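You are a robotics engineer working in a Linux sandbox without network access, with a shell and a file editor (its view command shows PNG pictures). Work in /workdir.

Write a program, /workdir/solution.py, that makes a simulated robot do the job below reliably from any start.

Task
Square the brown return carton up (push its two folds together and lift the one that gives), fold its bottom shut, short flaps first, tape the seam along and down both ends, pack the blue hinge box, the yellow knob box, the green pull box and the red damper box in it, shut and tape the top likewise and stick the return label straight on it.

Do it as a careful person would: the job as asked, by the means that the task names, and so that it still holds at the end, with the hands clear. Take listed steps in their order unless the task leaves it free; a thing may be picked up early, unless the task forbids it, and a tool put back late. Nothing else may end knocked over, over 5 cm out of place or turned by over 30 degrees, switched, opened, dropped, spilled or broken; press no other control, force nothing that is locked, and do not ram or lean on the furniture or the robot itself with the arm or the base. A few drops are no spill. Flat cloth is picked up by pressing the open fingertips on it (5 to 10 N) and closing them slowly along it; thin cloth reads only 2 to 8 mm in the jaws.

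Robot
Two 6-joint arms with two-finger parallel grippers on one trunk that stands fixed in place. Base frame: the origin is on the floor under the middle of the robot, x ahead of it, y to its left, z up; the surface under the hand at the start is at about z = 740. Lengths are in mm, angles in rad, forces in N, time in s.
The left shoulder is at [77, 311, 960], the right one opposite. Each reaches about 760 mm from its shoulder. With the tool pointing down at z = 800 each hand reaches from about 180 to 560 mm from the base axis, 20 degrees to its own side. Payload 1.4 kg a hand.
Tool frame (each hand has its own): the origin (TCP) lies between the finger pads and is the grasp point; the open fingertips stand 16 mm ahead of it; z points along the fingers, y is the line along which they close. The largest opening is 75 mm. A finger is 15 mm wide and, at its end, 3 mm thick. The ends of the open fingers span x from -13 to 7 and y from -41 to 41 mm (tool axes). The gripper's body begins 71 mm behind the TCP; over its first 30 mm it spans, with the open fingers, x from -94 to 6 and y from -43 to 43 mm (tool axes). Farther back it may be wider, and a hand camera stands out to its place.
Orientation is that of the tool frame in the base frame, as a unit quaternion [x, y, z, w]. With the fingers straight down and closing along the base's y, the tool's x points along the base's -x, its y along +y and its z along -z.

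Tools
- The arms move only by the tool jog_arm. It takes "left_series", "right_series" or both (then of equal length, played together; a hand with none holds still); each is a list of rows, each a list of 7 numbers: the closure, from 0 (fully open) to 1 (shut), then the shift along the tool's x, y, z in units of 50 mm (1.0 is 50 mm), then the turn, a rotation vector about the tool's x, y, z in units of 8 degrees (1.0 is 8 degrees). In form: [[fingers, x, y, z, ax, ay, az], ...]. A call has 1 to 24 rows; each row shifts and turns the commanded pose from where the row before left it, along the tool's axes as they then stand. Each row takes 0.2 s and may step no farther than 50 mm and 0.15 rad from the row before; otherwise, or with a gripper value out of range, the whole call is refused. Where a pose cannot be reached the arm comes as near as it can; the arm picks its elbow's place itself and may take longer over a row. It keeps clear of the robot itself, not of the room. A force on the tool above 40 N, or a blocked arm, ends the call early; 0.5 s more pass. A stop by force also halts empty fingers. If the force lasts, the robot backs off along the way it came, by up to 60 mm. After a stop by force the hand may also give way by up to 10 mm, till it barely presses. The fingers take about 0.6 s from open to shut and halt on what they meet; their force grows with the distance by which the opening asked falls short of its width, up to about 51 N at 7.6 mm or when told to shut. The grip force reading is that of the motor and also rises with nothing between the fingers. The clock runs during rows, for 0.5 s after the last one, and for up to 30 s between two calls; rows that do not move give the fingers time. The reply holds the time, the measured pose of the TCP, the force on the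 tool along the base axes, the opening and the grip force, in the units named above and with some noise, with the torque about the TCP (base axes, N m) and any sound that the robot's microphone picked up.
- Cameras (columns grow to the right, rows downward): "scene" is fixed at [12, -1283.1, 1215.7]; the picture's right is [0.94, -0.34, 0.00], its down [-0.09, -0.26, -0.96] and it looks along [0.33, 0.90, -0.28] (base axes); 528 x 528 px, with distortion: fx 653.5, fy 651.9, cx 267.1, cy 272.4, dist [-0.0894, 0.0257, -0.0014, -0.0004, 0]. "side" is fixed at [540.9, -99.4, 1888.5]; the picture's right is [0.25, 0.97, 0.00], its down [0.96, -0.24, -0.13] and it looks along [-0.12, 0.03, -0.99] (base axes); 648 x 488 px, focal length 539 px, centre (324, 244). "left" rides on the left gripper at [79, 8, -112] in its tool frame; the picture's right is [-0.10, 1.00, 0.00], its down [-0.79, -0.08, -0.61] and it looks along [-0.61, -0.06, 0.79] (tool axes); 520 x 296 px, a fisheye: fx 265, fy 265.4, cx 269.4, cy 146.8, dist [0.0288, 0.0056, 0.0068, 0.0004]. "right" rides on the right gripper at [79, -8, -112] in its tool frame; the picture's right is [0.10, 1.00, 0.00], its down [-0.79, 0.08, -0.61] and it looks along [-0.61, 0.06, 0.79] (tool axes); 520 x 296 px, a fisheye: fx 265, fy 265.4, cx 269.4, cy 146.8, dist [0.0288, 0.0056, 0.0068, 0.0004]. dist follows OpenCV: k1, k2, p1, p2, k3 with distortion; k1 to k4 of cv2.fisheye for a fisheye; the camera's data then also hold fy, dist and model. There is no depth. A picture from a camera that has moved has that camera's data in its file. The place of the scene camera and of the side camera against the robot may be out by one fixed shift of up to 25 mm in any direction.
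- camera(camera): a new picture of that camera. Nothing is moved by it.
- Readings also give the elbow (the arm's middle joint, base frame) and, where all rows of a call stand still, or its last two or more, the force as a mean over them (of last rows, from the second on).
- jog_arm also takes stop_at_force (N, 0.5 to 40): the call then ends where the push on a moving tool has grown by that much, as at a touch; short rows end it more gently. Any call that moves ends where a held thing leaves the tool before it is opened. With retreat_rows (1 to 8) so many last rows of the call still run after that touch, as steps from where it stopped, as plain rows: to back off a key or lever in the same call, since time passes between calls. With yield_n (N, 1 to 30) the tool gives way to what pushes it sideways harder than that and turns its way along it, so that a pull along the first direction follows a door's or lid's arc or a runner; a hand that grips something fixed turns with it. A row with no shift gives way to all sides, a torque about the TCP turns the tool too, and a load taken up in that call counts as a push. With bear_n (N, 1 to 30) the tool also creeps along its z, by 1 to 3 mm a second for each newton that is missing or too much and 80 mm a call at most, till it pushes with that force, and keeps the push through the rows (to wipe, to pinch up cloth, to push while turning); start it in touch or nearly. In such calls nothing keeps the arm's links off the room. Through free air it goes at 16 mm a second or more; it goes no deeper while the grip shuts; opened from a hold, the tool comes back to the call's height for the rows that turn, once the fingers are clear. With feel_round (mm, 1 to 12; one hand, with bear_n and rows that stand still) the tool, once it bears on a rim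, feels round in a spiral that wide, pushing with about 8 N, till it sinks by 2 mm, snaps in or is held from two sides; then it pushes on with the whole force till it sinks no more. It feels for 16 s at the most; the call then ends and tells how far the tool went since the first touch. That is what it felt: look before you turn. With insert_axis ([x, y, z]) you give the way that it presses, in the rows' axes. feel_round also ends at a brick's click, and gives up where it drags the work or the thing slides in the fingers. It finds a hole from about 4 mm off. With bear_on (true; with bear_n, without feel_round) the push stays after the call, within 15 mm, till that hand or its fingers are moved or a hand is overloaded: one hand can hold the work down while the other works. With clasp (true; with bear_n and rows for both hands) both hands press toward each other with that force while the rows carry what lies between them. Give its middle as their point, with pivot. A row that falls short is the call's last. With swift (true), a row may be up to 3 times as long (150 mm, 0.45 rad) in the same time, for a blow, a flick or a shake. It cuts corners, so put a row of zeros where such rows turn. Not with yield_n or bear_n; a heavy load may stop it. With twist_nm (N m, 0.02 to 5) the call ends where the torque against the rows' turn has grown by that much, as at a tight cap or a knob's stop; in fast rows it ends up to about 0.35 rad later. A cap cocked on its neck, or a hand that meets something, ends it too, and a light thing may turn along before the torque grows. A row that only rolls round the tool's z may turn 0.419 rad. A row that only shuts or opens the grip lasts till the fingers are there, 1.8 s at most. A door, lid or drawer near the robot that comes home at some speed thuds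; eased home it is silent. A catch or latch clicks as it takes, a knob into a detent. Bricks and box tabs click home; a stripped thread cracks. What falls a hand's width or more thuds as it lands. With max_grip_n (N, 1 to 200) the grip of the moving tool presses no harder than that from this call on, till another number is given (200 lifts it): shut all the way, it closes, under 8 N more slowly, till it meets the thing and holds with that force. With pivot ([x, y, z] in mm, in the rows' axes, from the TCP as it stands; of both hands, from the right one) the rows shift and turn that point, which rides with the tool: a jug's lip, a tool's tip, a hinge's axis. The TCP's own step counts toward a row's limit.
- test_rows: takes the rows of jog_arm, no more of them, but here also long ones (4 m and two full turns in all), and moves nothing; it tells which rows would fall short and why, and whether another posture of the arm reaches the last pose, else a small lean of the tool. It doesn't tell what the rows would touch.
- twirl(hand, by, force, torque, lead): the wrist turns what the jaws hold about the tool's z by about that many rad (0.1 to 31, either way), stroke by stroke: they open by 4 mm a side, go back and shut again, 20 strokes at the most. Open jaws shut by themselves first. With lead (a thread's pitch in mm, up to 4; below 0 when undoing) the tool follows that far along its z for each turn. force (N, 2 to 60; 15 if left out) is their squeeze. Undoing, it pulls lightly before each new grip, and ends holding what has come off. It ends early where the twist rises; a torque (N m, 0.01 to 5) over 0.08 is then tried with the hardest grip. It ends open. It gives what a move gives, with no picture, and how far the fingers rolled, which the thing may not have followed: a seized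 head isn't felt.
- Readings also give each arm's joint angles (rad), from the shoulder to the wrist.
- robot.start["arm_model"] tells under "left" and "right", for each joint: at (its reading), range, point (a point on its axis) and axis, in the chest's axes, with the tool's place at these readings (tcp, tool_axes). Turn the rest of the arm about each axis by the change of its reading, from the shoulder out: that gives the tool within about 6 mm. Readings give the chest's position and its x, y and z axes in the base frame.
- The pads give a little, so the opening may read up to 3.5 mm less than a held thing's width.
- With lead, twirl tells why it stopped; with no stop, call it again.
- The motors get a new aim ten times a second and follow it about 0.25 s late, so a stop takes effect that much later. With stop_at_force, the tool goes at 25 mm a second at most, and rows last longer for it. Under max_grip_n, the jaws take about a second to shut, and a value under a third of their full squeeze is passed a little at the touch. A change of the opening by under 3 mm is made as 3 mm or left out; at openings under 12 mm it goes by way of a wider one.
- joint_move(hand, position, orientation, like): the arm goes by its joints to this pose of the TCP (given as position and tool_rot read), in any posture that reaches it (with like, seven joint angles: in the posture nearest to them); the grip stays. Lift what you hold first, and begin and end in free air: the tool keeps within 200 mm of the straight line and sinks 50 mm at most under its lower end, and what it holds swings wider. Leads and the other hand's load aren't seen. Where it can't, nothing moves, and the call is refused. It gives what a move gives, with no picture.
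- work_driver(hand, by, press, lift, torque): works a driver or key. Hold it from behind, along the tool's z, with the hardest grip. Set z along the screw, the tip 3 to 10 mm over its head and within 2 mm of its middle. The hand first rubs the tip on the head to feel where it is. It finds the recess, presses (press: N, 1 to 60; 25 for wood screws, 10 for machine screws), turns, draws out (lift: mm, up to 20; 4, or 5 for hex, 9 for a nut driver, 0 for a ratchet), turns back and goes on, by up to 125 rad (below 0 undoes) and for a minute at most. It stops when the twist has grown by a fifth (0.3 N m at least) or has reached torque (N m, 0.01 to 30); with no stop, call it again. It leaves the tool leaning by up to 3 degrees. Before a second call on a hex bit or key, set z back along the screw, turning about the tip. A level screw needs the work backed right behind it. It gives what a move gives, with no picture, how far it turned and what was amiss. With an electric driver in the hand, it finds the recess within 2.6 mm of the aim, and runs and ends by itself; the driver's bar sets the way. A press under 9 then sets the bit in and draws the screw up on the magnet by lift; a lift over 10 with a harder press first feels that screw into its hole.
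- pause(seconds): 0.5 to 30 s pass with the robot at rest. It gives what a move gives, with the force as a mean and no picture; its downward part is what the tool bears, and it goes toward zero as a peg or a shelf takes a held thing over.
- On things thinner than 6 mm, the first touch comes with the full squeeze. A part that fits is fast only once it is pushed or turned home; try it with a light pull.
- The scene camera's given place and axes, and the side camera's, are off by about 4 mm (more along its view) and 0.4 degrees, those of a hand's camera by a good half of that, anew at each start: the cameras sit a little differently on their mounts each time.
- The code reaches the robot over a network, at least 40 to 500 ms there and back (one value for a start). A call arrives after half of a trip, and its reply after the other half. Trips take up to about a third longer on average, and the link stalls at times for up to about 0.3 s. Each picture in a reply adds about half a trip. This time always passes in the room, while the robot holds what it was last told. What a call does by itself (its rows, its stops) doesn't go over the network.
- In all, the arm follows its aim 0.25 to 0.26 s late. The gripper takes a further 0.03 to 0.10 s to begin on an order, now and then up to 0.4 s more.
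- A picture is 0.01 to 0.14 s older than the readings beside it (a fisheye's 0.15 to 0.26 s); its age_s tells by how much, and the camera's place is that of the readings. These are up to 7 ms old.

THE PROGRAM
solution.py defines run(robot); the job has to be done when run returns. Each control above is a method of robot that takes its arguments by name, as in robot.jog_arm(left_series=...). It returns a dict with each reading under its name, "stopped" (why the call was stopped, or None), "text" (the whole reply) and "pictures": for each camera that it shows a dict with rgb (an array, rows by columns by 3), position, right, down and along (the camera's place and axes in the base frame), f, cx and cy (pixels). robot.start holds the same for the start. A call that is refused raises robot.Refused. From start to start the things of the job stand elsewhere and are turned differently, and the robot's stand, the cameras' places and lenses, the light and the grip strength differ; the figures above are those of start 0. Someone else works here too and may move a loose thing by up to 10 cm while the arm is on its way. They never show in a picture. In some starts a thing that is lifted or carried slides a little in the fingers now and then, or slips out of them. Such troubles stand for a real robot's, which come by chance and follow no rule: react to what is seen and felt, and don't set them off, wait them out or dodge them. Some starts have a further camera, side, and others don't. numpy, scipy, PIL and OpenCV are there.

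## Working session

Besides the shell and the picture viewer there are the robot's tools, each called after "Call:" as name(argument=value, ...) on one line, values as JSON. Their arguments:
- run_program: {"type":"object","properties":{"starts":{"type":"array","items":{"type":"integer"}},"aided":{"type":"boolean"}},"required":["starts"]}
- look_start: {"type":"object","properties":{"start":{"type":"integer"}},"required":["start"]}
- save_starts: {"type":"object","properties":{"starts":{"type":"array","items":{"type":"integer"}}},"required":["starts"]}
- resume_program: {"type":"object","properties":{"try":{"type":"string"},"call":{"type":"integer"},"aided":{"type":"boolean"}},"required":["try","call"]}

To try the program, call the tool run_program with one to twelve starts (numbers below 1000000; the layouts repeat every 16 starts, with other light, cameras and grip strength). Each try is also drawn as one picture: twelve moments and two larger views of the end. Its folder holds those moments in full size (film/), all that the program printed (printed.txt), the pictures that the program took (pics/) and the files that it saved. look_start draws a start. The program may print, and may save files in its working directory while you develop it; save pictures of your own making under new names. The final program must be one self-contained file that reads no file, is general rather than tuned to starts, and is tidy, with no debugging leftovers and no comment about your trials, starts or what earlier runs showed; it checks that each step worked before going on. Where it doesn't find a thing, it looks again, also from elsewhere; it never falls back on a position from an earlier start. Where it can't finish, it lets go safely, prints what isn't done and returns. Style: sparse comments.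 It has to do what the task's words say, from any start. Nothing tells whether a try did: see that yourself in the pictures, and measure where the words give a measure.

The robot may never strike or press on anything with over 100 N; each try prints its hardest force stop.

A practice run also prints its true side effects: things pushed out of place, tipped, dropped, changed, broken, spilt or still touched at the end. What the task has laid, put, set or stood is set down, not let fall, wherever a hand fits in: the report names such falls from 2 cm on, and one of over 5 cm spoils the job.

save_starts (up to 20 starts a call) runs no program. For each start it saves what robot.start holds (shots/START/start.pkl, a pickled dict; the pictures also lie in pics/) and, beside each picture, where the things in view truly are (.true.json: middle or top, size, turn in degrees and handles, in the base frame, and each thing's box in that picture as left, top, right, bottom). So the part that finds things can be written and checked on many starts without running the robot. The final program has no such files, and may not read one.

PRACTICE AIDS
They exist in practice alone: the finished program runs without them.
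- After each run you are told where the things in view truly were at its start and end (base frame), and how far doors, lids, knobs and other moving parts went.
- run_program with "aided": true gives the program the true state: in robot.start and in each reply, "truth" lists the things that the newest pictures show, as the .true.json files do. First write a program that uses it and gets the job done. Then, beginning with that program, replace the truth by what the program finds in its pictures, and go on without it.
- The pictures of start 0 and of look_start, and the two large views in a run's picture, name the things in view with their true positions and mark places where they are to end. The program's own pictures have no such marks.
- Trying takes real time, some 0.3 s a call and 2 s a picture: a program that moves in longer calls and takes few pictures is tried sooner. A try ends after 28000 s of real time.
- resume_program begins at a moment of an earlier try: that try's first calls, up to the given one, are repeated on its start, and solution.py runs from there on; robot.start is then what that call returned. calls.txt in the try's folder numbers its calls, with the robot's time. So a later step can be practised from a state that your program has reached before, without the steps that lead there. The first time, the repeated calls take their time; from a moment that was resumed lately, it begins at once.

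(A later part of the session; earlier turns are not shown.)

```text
truly, at the start (base frame, mm): brown return carton middle [440.0, 160.0, 742.0], turned -90.0 degrees; blue hinge box middle [363.0, 513.0, 759.0], turned -101.0 degrees; brown return carton inside top [395.0, 160.0, 818.0], turned -90.0 degrees; yellow knob box middle [456.0, 558.0, 759.0], turned 101.0 degrees; green pull box middle [642.0, 350.0, 755.0], turned -172.0 degrees; red damper box middle [511.0, 418.0, 754.0], turned 86.0 degrees; return label middle [525.0, -355.0, 815.0], turned -90.0 degrees; brown return carton back bottom flap middle [351.0, 10.0, 751.0], turned to 0.0 degrees (shut 90.0, open 0.0); brown return carton right bottom flap middle [355.0, -25.0, 744.0], turned to -0.0 degrees (shut 90.0, open 0.0); brown return carton back wall middle [440.0, 10.0, 751.0], turned to 178.0 degrees (shut 90.0, open 0.0); brown return carton front bottom flap middle [351.0, 160.0, 742.0], turned to 0.0 degrees (shut 90.0, open 0.0); brown return carton left bottom flap middle [355.0, 195.0, 748.0], turned to 0.0 degrees (shut 90.0, open 0.0); brown return carton back top flap middle [529.0, 10.0, 751.0], turned to 0.0 degrees (shut 90.0, open 0.0); brown return carton left wall middle [440.0, 195.0, 748.0], turned to 2.0 degrees (shut 90.0, open 0.0); red tape gun middle [474.0, -206.0, 769.0], turned 10.0 degrees; brown return carton front top flap middle [529.0, 160.0, 742.0], turned to 0.0 degrees (shut 90.0, open 0.0)
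truly, at the end (base frame, mm): brown return carton middle [524.0, 41.0, 792.0], turned -90.0 degrees; blue hinge box middle [475.0, 53.0, 766.0], turned 89.0 degrees; brown return carton inside top [447.0, 41.0, 748.0], turned -90.0 degrees; yellow knob box middle [475.0, 59.0, 804.0], turned -90.0 degrees; green pull box middle [415.0, 55.0, 762.0], turned 90.0 degrees; red damper box middle [416.0, 55.0, 791.0], turned -90.0 degrees; return label middle [413.0, 40.0, 845.0], turned 0.0 degrees; label feeder middle [551.0, -355.0, 777.0], turned -90.0 degrees; brown return carton left wall middle [447.0, 154.0, 792.0], turned to 90.8 degrees (shut 90.0, open 0.0); red tape gun middle [472.0, -205.0, 769.0], turned 11.0 degrees; brown return carton left top flap middle [446.0, 116.0, 839.0], turned to 89.9 degrees (shut 90.0, open 0.0); brown return carton left bottom flap middle [446.0, 116.0, 745.0], turned to 89.7 degrees (shut 90.0, open 0.0)
truly, parts that move: brown return carton back bottom flap turns from 90 (shut) to 0 (open) degrees: 0 at the start, -9.3 to 90.6 on the way, 90 at the end; brown return carton right bottom flap turns from 90 (shut) to 0 (open) degrees: -0 at the start, -0 to 154.1 on the way, 89.7 at the end; brown return carton back wall turns from 90 (shut) to 0 (open) degrees: 178 at the start, 45.5 to 178 on the way, 89.2 at the end; brown return carton front bottom flap turns from 90 (shut) to 0 (open) degrees: 0 at the start, -1.2 to 90.6 on the way, 90 at the end; brown return carton left bottom flap turns from 90 (shut) to 0 (open) degrees: 0 at the start, 0 to 154.7 on the way, 89.7 at the end; brown return carton back top flap turns from 90 (shut) to 0 (open) degrees: 0 at the start, -0.6 to 90.3 on the way, 90.2 at the end; brown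 return carton left wall turns from 90 (shut) to 0 (open) degrees: 2 at the start, 2 to 134.5 on the way, 90.8 at the end; brown return carton front top flap turns from 90 (shut) to 0 (open) degrees: 0 at the start, -9.9 to 90.4 on the way, 90.2 at the end

start 64: the program ran to its end; ended at 2288 s after 1400 calls; force stops 0; side effects: none; picture: runs/107_start64/film.png
truly, at the start (base frame, mm): brown return carton middle [417.0, -74.0, 742.0], turned -14.0 degrees; blue hinge box middle [365.0, 320.0, 759.0], turned 141.0 degrees; brown return carton inside top [406.0, -117.0, 818.0], turned -14.0 degrees; yellow knob box middle [632.0, 295.0, 759.0], turned -140.0 degrees; green pull box middle [611.0, 143.0, 755.0], turned -161.0 degrees; red damper box middle [434.0, 185.0, 754.0], turned -39.0 degrees; return label middle [471.0, -536.0, 815.0], turned -78.0 degrees; brown return carton left bottom flap middle [362.0, -148.0, 748.0], turned to 0.0 degrees (shut 90.0, open 0.0); brown return carton front bottom flap middle [395.0, -160.0, 742.0], turned to 0.0 degrees (shut 90.0, open 0.0); brown return carton left wall middle [383.0, -66.0, 748.0], turned to 2.0 degrees (shut 90.0, open 0.0); brown return carton left top flap middle [404.0, 17.0, 748.0], turned to 0.0 degrees (shut 90.0, open 0.0); brown return carton front top flap middle [439.0, 12.0, 742.0], turned to 0.0 degrees (shut 90.0, open 0.0); red tape gun middle [468.0, -315.0, 769.0], turned -12.0 degrees; brown return carton back bottom flap middle [540.0, -197.0, 751.0], turned to 0.0 degrees (shut 90.0, open 0.0); brown return carton back wall middle [562.0, -111.0, 751.0], turned to 178.0 degrees (shut 90.0, open 0.0); brown return carton back top flap middle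 [584.0, -25.0, 751.0], turned to 0.0 degrees (shut 90.0, open 0.0)
truly, at the end (base frame, mm): brown return carton middle [514.0, -15.0, 792.0], turned -91.0 degrees; blue hinge box middle [465.0, -4.0, 766.0], turned 89.0 degrees; brown return carton inside top [438.0, -14.0, 748.0], turned -91.0 degrees; yellow knob box middle [468.0, -6.0, 804.0], turned 89.0 degrees; green pull box middle [405.0, -8.0, 762.0], turned 90.0 degrees; red damper box middle [407.0, -5.0, 791.0], turned -90.0 degrees; return label middle [401.0, -16.0, 845.0], turned -1.0 degrees; label feeder middle [496.0, -530.0, 777.0], turned -78.0 degrees; red tape gun middle [466.0, -313.0, 769.0], turned -12.0 degrees; brown return carton right wall middle [436.0, -129.0, 792.0], turned to 87.7 degrees (shut 90.0, open 0.0); brown return carton right top flap middle [435.0, -91.0, 837.0], turned to 93.5 degrees (shut 90.0, open 0.0); brown return carton left wall middle [439.0, 94.0, 792.0], turned to 87.7 degrees (shut 90.0, open 0.0)
truly, parts that move: brown return carton left bottom flap turns from 90 (shut) to 0 (open) degrees: 0 at the start, 0 to 154.3 on the way, 89.7 at the end; brown return carton front bottom flap turns from 90 (shut) to 0 (open) degrees: 0 at the start, -1.1 to 90.6 on the way, 90 at the end; brown return carton left wall turns from 90 (shut) to 0 (open) degrees: 2 at the start, 2 to 134.3 on the way, 87.7 at the end; brown return carton left top flap turns from 90 (shut) to 0 (open) degrees: 0 at the start, -2.1 to 101 on the way, 89.9 at the end; brown return carton front top flap turns from 90 (shut) to 0 (open) degrees: 0 at the start, -6.6 to 90.4 on the way, 90.2 at the end; brown return carton back bottom flap turns from 90 (shut) to 0 (open) degrees: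 0 at the start, -9.2 to 90.5 on the way, 90 at the end; brown return carton back wall turns from 90 (shut) to 0 (open) degrees: 178 at the start, 45.7 to 178 on the way, 92.3 at the end; brown return carton back top flap turns from 90 (shut) to 0 (open) degrees: 0 at the start, -0.5 to 90.3 on the way, 90.2 at the end

start 65: the program ran to its end; ended at 2281 s after 1346 calls; force stops 0; side effects: none; picture: runs/107_start65/film.png
truly, at the start (base frame, mm): blue hinge box middle [502.0, 345.0, 759.0], turned 64.0 degrees; brown return carton inside top [464.0, 156.0, 818.0], turned -93.0 degrees; yellow knob box middle [750.0, 413.0, 759.0], turned 97.0 degrees; green pull box middle [523.0, 512.0, 755.0], turned -48.0 degrees; red damper box middle [682.0, 186.0, 754.0], turned 134.0 degrees; return label middle [572.0, -398.0, 815.0], turned -61.0 degrees; brown return carton back bottom flap middle [413.0, 9.0, 751.0], turned to 0.0 degrees (shut 90.0, open 0.0); brown return carton right bottom flap middle [416.0, -27.0, 744.0], turned to -0.0 degrees (shut 90.0, open 0.0); brown return carton back wall middle [502.0, 5.0, 751.0], turned to 178.0 degrees (shut 90.0, open 0.0); brown return carton front bottom flap middle [420.0, 158.0, 742.0], turned to 0.0 degrees (shut 90.0, open 0.0); brown return carton right wall middle [501.0, -31.0, 744.0], turned to 2.0 degrees (shut 90.0, open 0.0); brown return carton left bottom flap middle [425.0, 193.0, 748.0], turned to 0.0 degrees (shut 90.0, open 0.0); brown return carton left wall middle [510.0, 189.0, 748.0], turned to 2.0 degrees (shut 90.0, open 0.0); brown return carton right top flap middle [585.0, -34.0, 744.0], turned to -0.0 degrees (shut 90.0, open 0.0); brown return carton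 back top flap middle [591.0, 1.0, 751.0], turned to 0.0 degrees (shut 90.0, open 0.0); red tape gun middle [567.0, -196.0, 769.0], turned 2.0 degrees
truly, at the end (base frame, mm): brown return carton middle [504.0, -22.0, 792.0], turned -91.0 degrees; blue hinge box middle [455.0, -3.0, 765.0], turned -91.0 degrees; brown return carton inside top [427.0, -21.0, 748.0], turned -91.0 degrees; yellow knob box middle [454.0, -4.0, 803.0], turned 89.0 degrees; green pull box middle [393.0, -7.0, 762.0], turned 89.0 degrees; red damper box middle [394.0, -5.0, 791.0], turned 89.0 degrees; return label middle [391.0, -20.0, 845.0], turned -1.0 degrees; label feeder middle [595.0, -386.0, 777.0], turned -61.0 degrees; brown return carton right wall middle [426.0, -132.0, 792.0], turned to 90.3 degrees (shut 90.0, open 0.0); brown return carton right top flap middle [427.0, -94.0, 836.0], turned to 94.0 degrees (shut 90.0, open 0.0); brown return carton left wall middle [429.0, 91.0, 792.0], turned to 90.3 degrees (shut 90.0, open 0.0)
truly, parts that move: brown return carton back bottom flap turns from 90 (shut) to 0 (open) degrees: 0 at the start, -11 to 90.6 on the way, 90 at the end; brown return carton right bottom flap turns from 90 (shut) to 0 (open) degrees: -0 at the start, -0 to 154.1 on the way, 89.7 at the end; brown return carton back wall turns from 90 (shut) to 0 (open) degrees: 178 at the start, 45.8 to 178 on the way, 89.7 at the end; brown return carton front bottom flap turns from 90 (shut) to 0 (open) degrees: 0 at the start, -1.1 to 90.6 on the way, 90 at the end; brown return carton right wall turns from 90 (shut) to 0 (open) degrees: 2 at the start, 2 to 134.2 on the way, 90.3 at the end; brown return carton left bottom flap turns from 90 (shut) to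 0 (open) degrees: 0 at the start, 0 to 154.1 on the way, 89.7 at the end; brown return carton left wall turns from 90 (shut) to 0 (open) degrees: 2 at the start, 2 to 134.2 on the way, 90.3 at the end; brown return carton right top flap turns from 90 (shut) to 0 (open) degrees: -0 at the start, -1.4 to 154.7 on the way, 94 at the end

start 66: the program ran to its end; ended at 2795 s after 1788 calls; force stops 0; side effects: none; picture: runs/107_start66/film.png
truly, at the start (base frame, mm): brown return carton middle [481.0, 154.0, 742.0], turned -81.0 degrees; blue hinge box middle [693.0, 468.0, 759.0], turned -124.0 degrees; brown return carton inside top [437.0, 148.0, 818.0], turned -81.0 degrees; yellow knob box middle [566.0, 566.0, 759.0], turned 174.0 degrees; green pull box middle [677.0, 343.0, 755.0], turned -7.0 degrees; red damper box middle [432.0, 487.0, 754.0], turned 161.0 degrees; return label middle [706.0, -369.0, 815.0], turned -103.0 degrees; brown return carton back bottom flap middle [416.0, -7.0, 751.0], turned to 0.0 degrees (shut 90.0, open 0.0); brown return carton right bottom flap middle [425.0, -41.0, 744.0], turned to -0.0 degrees (shut 90.0, open 0.0); brown return carton front bottom flap middle [393.0, 141.0, 742.0], turned to 0.0 degrees (shut 90.0, open 0.0); brown return carton left bottom flap middle [391.0, 176.0, 748.0], turned to 0.0 degrees (shut 90.0, open 0.0); brown return carton back wall middle [503.0, 6.0, 751.0], turned to 178.0 degrees (shut 90.0, open 0.0); brown return carton right wall middle [509.0, -29.0, 744.0], turned to 2.0 degrees (shut 90.0, open 0.0); brown return carton left wall middle [475.0, 189.0, 748.0], turned to 2.0 degrees (shut 90.0, open 0.0); brown return carton back top flap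 middle [591.0, 20.0, 751.0], turned to 0.0 degrees (shut 90.0, open 0.0); brown return carton right top flap middle [593.0, -16.0, 744.0], turned to -0.0 degrees (shut 90.0, open 0.0)
truly, at the end (base frame, mm): brown return carton middle [512.0, -21.0, 792.0], turned -90.0 degrees; blue hinge box middle [462.0, -8.0, 766.0], turned 90.0 degrees; yellow knob box middle [459.0, -7.0, 804.0], turned 90.0 degrees; green pull box middle [401.0, -11.0, 762.0], turned -91.0 degrees; red damper box middle [402.0, -7.0, 791.0], turned 90.0 degrees; return label middle [400.0, -20.0, 845.0], turned 0.0 degrees; brown return carton right wall middle [434.0, -132.0, 792.0], turned to 90.1 degrees (shut 90.0, open 0.0); brown return carton right top flap middle [435.0, -94.0, 837.0], turned to 93.6 degrees (shut 90.0, open 0.0); brown return carton left wall middle [435.0, 91.0, 792.0], turned to 90.1 degrees (shut 90.0, open 0.0)
truly, parts that move: brown return carton back bottom flap turns from 90 (shut) to 0 (open) degrees: 0 at the start, -8.9 to 90.8 on the way, 90 at the end; brown return carton right bottom flap turns from 90 (shut) to 0 (open) degrees: -0 at the start, -0 to 154.1 on the way, 89.7 at the end; brown return carton front bottom flap turns from 90 (shut) to 0 (open) degrees: 0 at the start, -1.4 to 90.9 on the way, 90 at the end; brown return carton left bottom flap turns from 90 (shut) to 0 (open) degrees: 0 at the start, 0 to 154.1 on the way, 89.7 at the end; brown return carton back wall turns from 90 (shut) to 0 (open) degrees: 178 at the start, 45 to 178 on the way, 89.9 at the end; brown return carton right wall turns from 90 (shut) to 0 (open) degrees: 2 at the start, 2 to 135 on the way, 90.1 at the end; brown return carton left wall turns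 from 90 (shut) to 0 (open) degrees: 2 at the start, 2 to 135 on the way, 90.1 at the end; brown return carton back top flap turns from 90 (shut) to 0 (open) degrees: 0 at the start, -0.7 to 90.4 on the way, 90.1 at the end

start 67: the program ran to its end; ended at 2215 s after 1373 calls; force stops 0; side effects: none; picture: runs/107_start67/film.png
truly, at the start (base frame, mm): brown return carton middle [490.0, 210.0, 742.0], turned -90.0 degrees; blue hinge box middle [374.0, 375.0, 759.0], turned 23.0 degrees; brown return carton inside top [445.0, 210.0, 818.0], turned -90.0 degrees; yellow knob box middle [459.0, 564.0, 759.0], turned 80.0 degrees; green pull box middle [540.0, 372.0, 755.0], turned -173.0 degrees; red damper box middle [612.0, 566.0, 754.0], turned 46.0 degrees; return label middle [575.0, -305.0, 815.0], turned -90.0 degrees; brown return carton back bottom flap middle [401.0, 60.0, 751.0], turned to 0.0 degrees (shut 90.0, open 0.0); brown return carton right bottom flap middle [405.0, 25.0, 744.0], turned to -0.0 degrees (shut 90.0, open 0.0); brown return carton left bottom flap middle [405.0, 245.0, 748.0], turned to 0.0 degrees (shut 90.0, open 0.0); brown return carton back wall middle [490.0, 60.0, 751.0], turned to 178.0 degrees (shut 90.0, open 0.0); brown return carton front bottom flap middle [401.0, 210.0, 742.0], turned to 0.0 degrees (shut 90.0, open 0.0); brown return carton left wall middle [490.0, 245.0, 748.0], turned to 2.0 degrees (shut 90.0, open 0.0); red tape gun middle [524.0, -156.0, 769.0], turned 10.0 degrees; brown return carton back top flap middle [579.0, 60.0, 751.0], turned to 0.0 degrees (shut 90.0, open 0.0); brown return carton left top flap middle [575.0, 245.0, 748.0], turned to 0.0 degrees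 (shut 90.0, open 0.0)
truly, at the end (base frame, mm): blue hinge box middle [464.0, 91.0, 766.0], turned -96.0 degrees; brown return carton inside top [438.0, 80.0, 748.0], turned -90.0 degrees; yellow knob box middle [468.0, 97.0, 804.0], turned -90.0 degrees; green pull box middle [404.0, 88.0, 762.0], turned 90.0 degrees; red damper box middle [405.0, 99.0, 791.0], turned -90.0 degrees; return label middle [405.0, 80.0, 845.0], turned 0.0 degrees; brown return carton left wall middle [438.0, 193.0, 792.0], turned to 90.6 degrees (shut 90.0, open 0.0); brown return carton left top flap middle [438.0, 155.0, 839.0], turned to 89.9 degrees (shut 90.0, open 0.0); label feeder middle [601.0, -305.0, 777.0], turned -90.0 degrees; brown return carton left bottom flap middle [438.0, 155.0, 745.0], turned to 89.7 degrees (shut 90.0, open 0.0); brown return carton back top flap middle [399.0, 82.0, 843.0], turned to 90.2 degrees (shut 90.0, open 0.0); brown return carton back wall middle [361.0, 82.0, 792.0], turned to 89.4 degrees (shut 90.0, open 0.0)
truly, parts that move: brown return carton back bottom flap turns from 90 (shut) to 0 (open) degrees: 0 at the start, -9.2 to 90.6 on the way, 90 at the end; brown return carton right bottom flap turns from 90 (shut) to 0 (open) degrees: -0 at the start, -0 to 155 on the way, 89.7 at the end; brown return carton left bottom flap turns from 90 (shut) to 0 (open) degrees: 0 at the start, 0 to 154.7 on the way, 89.7 at the end; brown return carton back wall turns from 90 (shut) to 0 (open) degrees: 178 at the start, 46.1 to 178 on the way, 89.4 at the end; brown return carton front bottom flap turns from 90 (shut) to 0 (open) degrees: 0 at the start, -1.3 to 90.6 on the way, 90 at the end; brown return carton left wall turns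 from 90 (shut) to 0 (open) degrees: 2 at the start, 2 to 133.9 on the way, 90.6 at the end; brown return carton back top flap turns from 90 (shut) to 0 (open) degrees: 0 at the start, -1.2 to 90.3 on the way, 90.2 at the end; brown return carton left top flap turns from 90 (shut) to 0 (open) degrees: 0 at the start, -3.7 to 100.9 on the way, 89.9 at the end

start 68: the program ran to its end; ended at 2423 s after 1461 calls; force stops 0; side effects: none; picture: runs/107_start68/film.png
truly, at the start (base frame, mm): blue hinge box middle [480.0, 389.0, 759.0], turned -168.0 degrees; brown return carton inside top [334.0, 209.0, 818.0], turned -94.0 degrees; yellow knob box middle [427.0, 554.0, 759.0], turned 103.0 degrees; green pull box middle [358.0, 419.0, 755.0], turned -71.0 degrees; red damper box middle [560.0, 535.0, 754.0], turned -128.0 degrees; return label middle [431.0, -327.0, 815.0], turned -81.0 degrees; brown return carton back bottom flap middle [280.0, 62.0, 751.0], turned to 0.0 degrees (shut 90.0, open 0.0); brown return carton right bottom flap middle [281.0, 27.0, 744.0], turned to -0.0 degrees (shut 90.0, open 0.0); brown return carton back wall middle [369.0, 56.0, 751.0], turned to 178.0 degrees (shut 90.0, open 0.0); brown return carton right wall middle [366.0, 21.0, 744.0], turned to 2.0 degrees (shut 90.0, open 0.0); brown return carton front bottom flap middle [290.0, 212.0, 742.0], turned to 0.0 degrees (shut 90.0, open 0.0); brown return carton back top flap middle [457.0, 51.0, 751.0], turned to 0.0 degrees (shut 90.0, open 0.0); brown return carton right top flap middle [451.0, 16.0, 744.0], turned to -0.0 degrees (shut 90.0, open 0.0); brown return carton left bottom flap middle [296.0, 247.0, 748.0], turned to 0.0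 degrees (shut 90.0, open 0.0); brown return carton left wall middle [381.0, 241.0, 748.0], turned to 2.0 degrees (shut 90.0, open 0.0); brown return carton front top flap middle [467.0, 200.0, 742.0], turned to 0.0 degrees (shut 90.0, open 0.0)
truly, at the end (base frame, mm): brown return carton middle [518.0, 119.0, 792.0], turned -89.0 degrees; blue hinge box middle [468.0, 133.0, 766.0], turned 91.0 degrees; brown return carton inside top [441.0, 118.0, 748.0], turned -89.0 degrees; yellow knob box middle [472.0, 133.0, 804.0], turned -89.0 degrees; green pull box middle [408.0, 127.0, 762.0], turned 91.0 degrees; red damper box middle [409.0, 133.0, 791.0], turned 91.0 degrees; return label middle [409.0, 113.0, 845.0], turned -5.0 degrees; brown return carton back top flap middle [402.0, 120.0, 843.0], turned to 90.1 degrees (shut 90.0, open 0.0); brown return carton back wall middle [364.0, 119.0, 792.0], turned to 89.2 degrees (shut 90.0, open 0.0); brown return carton right top flap middle [442.0, 45.0, 837.0], turned to 93.9 degrees (shut 90.0, open 0.0); brown return carton left top flap middle [439.0, 193.0, 839.0], turned to 89.8 degrees (shut 90.0, open 0.0); brown return carton front top flap middle [479.0, 118.0, 843.0], turned to 90.1 degrees (shut 90.0, open 0.0); brown return carton left wall middle [439.0, 231.0, 792.0], turned to 90.8 degrees (shut 90.0, open 0.0); brown return carton right wall middle [442.0, 7.0, 792.0], turned to 90.8 degrees (shut 90.0, open 0.0); brown return carton back bottom flap middle [402.0, 120.0, 742.0], turned to 90.0 degrees (shut 90.0, open 0.0); brown return carton left bottom flap middle [439.0, 193.0, 745.0], turned to 89.7 degrees (shut 90.0, open 0.0)
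truly, parts that move: brown return carton back bottom flap turns from 90 (shut) to 0 (open) degrees: 0 at the start, -8 to 90.6 on the way, 90 at the end; brown return carton right bottom flap turns from 90 (shut) to 0 (open) degrees: -0 at the start, -0 to 153.6 on the way, 89.7 at the end; brown return carton back wall turns from 90 (shut) to 0 (open) degrees: 178 at the start, 46.6 to 178 on the way, 89.2 at the end; brown return carton right wall turns from 90 (shut) to 0 (open) degrees: 2 at the start, 2 to 133.5 on the way, 90.8 at the end; brown return carton front bottom flap turns from 90 (shut) to 0 (open) degrees: 0 at the start, -1.1 to 90.6 on the way, 90 at the end; brown return carton back top flap turns from 90 (shut) to 0 (open) degrees: 0 at the start, -0.6 to 90.3 on the way, 90.1 at the end; brown return carton right top flap turns from 90 (shut) to 0 (open) degrees: -0 at the start, -1.5 to 154.6 on the way, 93.9 at the end; brown return carton left bottom flap turns from 90 (shut) to 0 (open) degrees: 0 at the start, 0 to 153.5 on the way, 89.7 at the end

start 69: the program ran to its end; ended at 2235 s after 1382 calls; force stops 0; side effects: none; picture: runs/107_start69/film.png
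truly, at the start (base frame, mm): brown return carton middle [468.0, 136.0, 742.0], turned -88.0 degrees; blue hinge box middle [472.0, 442.0, 759.0], turned 97.0 degrees; brown return carton inside top [423.0, 134.0, 818.0], turned -88.0 degrees; yellow knob box middle [338.0, 335.0, 759.0], turned 26.0 degrees; green pull box middle [653.0, 244.0, 755.0], turned 67.0 degrees; red damper box middle [328.0, 497.0, 754.0], turned -33.0 degrees; return label middle [412.0, -404.0, 815.0], turned -74.0 degrees; brown return carton back bottom flap middle [384.0, -17.0, 751.0], turned to 0.0 degrees (shut 90.0, open 0.0); brown return carton right bottom flap middle [389.0, -52.0, 744.0], turned to -0.0 degrees (shut 90.0, open 0.0); brown return carton front bottom flap middle [379.0, 133.0, 742.0], turned to 0.0 degrees (shut 90.0, open 0.0); brown return carton back wall middle [473.0, -14.0, 751.0], turned to 178.0 degrees (shut 90.0, open 0.0); brown return carton right wall middle [474.0, -49.0, 744.0], turned to 2.0 degrees (shut 90.0, open 0.0); brown return carton left bottom flap middle [382.0, 168.0, 748.0], turned to 0.0 degrees (shut 90.0, open 0.0); brown return carton left wall middle [467.0, 171.0, 748.0], turned to 2.0 degrees (shut 90.0, open 0.0); brown return carton back top flap middle [562.0, -11.0, 751.0], turned to 0.0 degrees (shut 90.0, open 0.0); red tape gun middle [519.0, -200.0, 769.0], turned 5.0 degrees
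truly, at the end (base frame, mm): brown return carton middle [503.0, 22.0, 792.0], turned -90.0 degrees; blue hinge box middle [454.0, 34.0, 766.0], turned -91.0 degrees; brown return carton inside top [426.0, 22.0, 748.0], turned -90.0 degrees; yellow knob box middle [457.0, 36.0, 804.0], turned -91.0 degrees; green pull box middle [393.0, 31.0, 762.0], turned 89.0 degrees; red damper box middle [398.0, 35.0, 791.0], turned 91.0 degrees; return label middle [391.0, 24.0, 845.0], turned 0.0 degrees; label feeder middle [437.0, -397.0, 777.0], turned -74.0 degrees; brown return carton left wall middle [426.0, 134.0, 792.0], turned to 90.4 degrees (shut 90.0, open 0.0); brown return carton left top flap middle [425.0, 96.0, 839.0], turned to 89.9 degrees (shut 90.0, open 0.0); red tape gun middle [515.0, -201.0, 769.0], turned 5.0 degrees; brown return carton right wall middle [427.0, -89.0, 792.0], turned to 90.4 degrees (shut 90.0, open 0.0)
truly, parts that move: brown return carton back bottom flap turns from 90 (shut) to 0 (open) degrees: 0 at the start, -9.9 to 90.5 on the way, 90 at the end; brown return carton right bottom flap turns from 90 (shut) to 0 (open) degrees: -0 at the start, -0.1 to 154.1 on the way, 89.7 at the end; brown return carton front bottom flap turns from 90 (shut) to 0 (open) degrees: 0 at the start, -0.8 to 90.5 on the way, 90 at the end; brown return carton back wall turns from 90 (shut) to 0 (open) degrees: 178 at the start, 45 to 178 on the way, 89.6 at the end; brown return carton right wall turns from 90 (shut) to 0 (open) degrees: 2 at the start, 2 to 135 on the way, 90.4 at the end; brown return carton left bottom flap turns from 90 (shut) to 0 (open) degrees: 0 at the start, 0 to 154.6 on the way, 89.7 at the end; brown return carton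 left wall turns from 90 (shut) to 0 (open) degrees: 2 at the start, 2 to 135 on the way, 90.4 at the end; brown return carton back top flap turns from 90 (shut) to 0 (open) degrees: 0 at the start, -0.5 to 90.3 on the way, 90.2 at the end

start 70: the program ran to its end; ended at 2271 s after 1295 calls; force stops 0; side effects: none; picture: runs/107_start70/film.png
truly, at the start (base frame, mm): blue hinge box middle [695.0, 253.0, 759.0], turned -84.0 degrees; brown return carton inside top [377.0, 264.0, 818.0], turned -86.0 degrees; yellow knob box middle [387.0, 462.0, 759.0], turned 8.0 degrees; green pull box middle [488.0, 476.0, 755.0], turned 85.0 degrees; red damper box middle [632.0, 503.0, 754.0], turned 7.0 degrees; return label middle [472.0, -346.0, 815.0], turned -71.0 degrees; brown return carton left bottom flap middle [334.0, 296.0, 748.0], turned to 0.0 degrees (shut 90.0, open 0.0); brown return carton back bottom flap middle [344.0, 111.0, 751.0], turned to 0.0 degrees (shut 90.0, open 0.0); brown return carton right bottom flap middle [350.0, 76.0, 744.0], turned to -0.0 degrees (shut 90.0, open 0.0); brown return carton front bottom flap middle [333.0, 261.0, 742.0], turned to 0.0 degrees (shut 90.0, open 0.0); brown return carton left wall middle [419.0, 302.0, 748.0], turned to 2.0 degrees (shut 90.0, open 0.0); brown return carton back wall middle [432.0, 118.0, 751.0], turned to 178.0 degrees (shut 90.0, open 0.0); brown return carton right wall middle [435.0, 82.0, 744.0], turned to 2.0 degrees (shut 90.0, open 0.0); brown return carton left top flap middle [503.0, 308.0, 748.0], turned to 0.0 degrees (shut 90.0, open 0.0); brown return carton front top flap middle [510.0, 274.0, 742.0], turned to 0.0 degrees (shut 90.0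, open 0.0); brown return carton right top flap middle [520.0, 89.0, 744.0], turned to -0.0 degrees (shut 90.0, open 0.0)
truly, at the end (base frame, mm): blue hinge box middle [458.0, 137.0, 765.0], turned 90.0 degrees; brown return carton inside top [430.0, 123.0, 748.0], turned -90.0 degrees; green pull box middle [398.0, 131.0, 762.0], turned -91.0 degrees; red damper box middle [402.0, 136.0, 791.0], turned -90.0 degrees; return label middle [396.0, 123.0, 845.0], turned 0.0 degrees; label feeder middle [496.0, -338.0, 777.0], turned -71.0 degrees; brown return carton left wall middle [430.0, 235.0, 792.0], turned to 89.7 degrees (shut 90.0, open 0.0); brown return carton left top flap middle [430.0, 197.0, 839.0], turned to 89.9 degrees (shut 90.0, open 0.0); brown return carton back top flap middle [392.0, 123.0, 843.0], turned to 90.2 degrees (shut 90.0, open 0.0); brown return carton left bottom flap middle [430.0, 197.0, 745.0], turned to 89.7 degrees (shut 90.0, open 0.0); brown return carton back wall middle [354.0, 122.0, 792.0], turned to 90.3 degrees (shut 90.0, open 0.0); brown return carton front top flap middle [469.0, 124.0, 843.0], turned to 90.2 degrees (shut 90.0, open 0.0); brown return carton back bottom flap middle [392.0, 123.0, 742.0], turned to 90.0 degrees (shut 90.0, open 0.0)
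truly, parts that move: brown return carton left bottom flap turns from 90 (shut) to 0 (open) degrees: 0 at the start, 0 to 153.6 on the way, 89.7 at the end; brown return carton back bottom flap turns from 90 (shut) to 0 (open) degrees: 0 at the start, -8.7 to 90.6 on the way, 90 at the end; brown return carton right bottom flap turns from 90 (shut) to 0 (open) degrees: -0 at the start, -0 to 153.4 on the way, 89.7 at the end; brown return carton front bottom flap turns from 90 (shut) to 0 (open) degrees: 0 at the start, -1.5 to 90.7 on the way, 90 at the end; brown return carton left wall turns from 90 (shut) to 0 (open) degrees: 2 at the start, 2 to 131.7 on the way, 89.7 at the end; brown return carton back wall turns from 90 (shut) to 0 (open) degrees: 178 at the start, 48.3 to 178 on the way, 90.3 at the end; brown return carton right wall turns from 90 (shut) to 0 (open) degrees: 2 at the start, 2 to 131.7 on the way, 89.7 at the end; brown return carton left top flap turns from 90 (shut) to 0 (open) degrees: 0 at the start, -3.2 to 100.9 on the way, 89.9 at the end

start 71: the program ran to its end; ended at 3429 s after 1778 calls; force stops 0; side effects: none; picture: runs/107_start71/film.png
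truly, at the start (base frame, mm): brown return carton middle [379.0, 83.0, 742.0], turned -79.0 degrees; blue hinge box middle [249.0, 327.0, 759.0], turned -96.0 degrees; brown return carton inside top [335.0, 74.0, 818.0], turned -79.0 degrees; yellow knob box middle [352.0, 354.0, 759.0], turned -150.0 degrees; green pull box middle [617.0, 332.0, 755.0], turned 133.0 degrees; red damper box middle [488.0, 337.0, 754.0], turned -85.0 degrees; return label middle [504.0, -416.0, 815.0], turned -109.0 degrees; brown return carton back bottom flap middle [320.0, -81.0, 751.0], turned to 0.0 degrees (shut 90.0, open 0.0); brown return carton front bottom flap middle [291.0, 66.0, 742.0], turned to 0.0 degrees (shut 90.0, open 0.0); brown return carton left bottom flap middle [288.0, 101.0, 748.0], turned to 0.0 degrees (shut 90.0, open 0.0); brown return carton back wall middle [408.0, -64.0, 751.0], turned to 178.0 degrees (shut 90.0, open 0.0); brown return carton left wall middle [372.0, 117.0, 748.0], turned to 2.0 degrees (shut 90.0, open 0.0); brown return carton back top flap middle [495.0, -47.0, 751.0], turned to 0.0 degrees (shut 90.0, open 0.0); brown return carton front top flap middle [466.0, 100.0, 742.0], turned to 0.0 degrees (shut 90.0, open 0.0); brown return carton left top flap middle [455.0, 134.0, 748.0], turned to 0.0 degrees (shut 90.0, open 0.0); red tape gun middle [501.0, -260.0, 769.0], turned 6.0 degrees
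truly, at the end (base frame, mm): brown return carton middle [517.0, -24.0, 792.0], turned -91.0 degrees; blue hinge box middle [470.0, -10.0, 765.0], turned 90.0 degrees; brown return carton inside top [440.0, -24.0, 748.0], turned -91.0 degrees; yellow knob box middle [489.0, -13.0, 803.0], turned 89.0 degrees; green pull box middle [409.0, -16.0, 762.0], turned 92.0 degrees; red damper box middle [412.0, -9.0, 791.0], turned 89.0 degrees; return label middle [407.0, -27.0, 845.0], turned 1.0 degrees; label feeder middle [528.0, -425.0, 777.0], turned -109.0 degrees; red tape gun middle [501.0, -263.0, 769.0], turned 6.0 degrees; brown return carton right wall middle [439.0, -135.0, 792.0], turned to 90.5 degrees (shut 90.0, open 0.0); brown return carton right top flap middle [439.0, -96.0, 837.0], turned to 93.2 degrees (shut 90.0, open 0.0); brown return carton left wall middle [441.0, 89.0, 792.0], turned to 90.5 degrees (shut 90.0, open 0.0)
truly, parts that move: brown return carton back bottom flap turns from 90 (shut) to 0 (open) degrees: 0 at the start, -9.5 to 90.6 on the way, 90 at the end; brown return carton front bottom flap turns from 90 (shut) to 0 (open) degrees: 0 at the start, -0.8 to 90.6 on the way, 90 at the end; brown return carton left bottom flap turns from 90 (shut) to 0 (open) degrees: 0 at the start, 0 to 154.1 on the way, 89.7 at the end; brown return carton back wall turns from 90 (shut) to 0 (open) degrees: 178 at the start, 48.3 to 178 on the way, 89.5 at the end; brown return carton left wall turns from 90 (shut) to 0 (open) degrees: 2 at the start, 2 to 131.7 on the way, 90.5 at the end; brown return carton back top flap turns from 90 (shut) to 0 (open) degrees: 0 at the start, -2.5 to 90.3 on the way, 90.2 at the end; brown return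 carton front top flap turns from 90 (shut) to 0 (open) degrees: 0 at the start, -9 to 90.4 on the way, 90.2 at the end; brown return carton left top flap turns from 90 (shut) to 0 (open) degrees: 0 at the start, -3.2 to 100.9 on the way, 89.9 at the end
```

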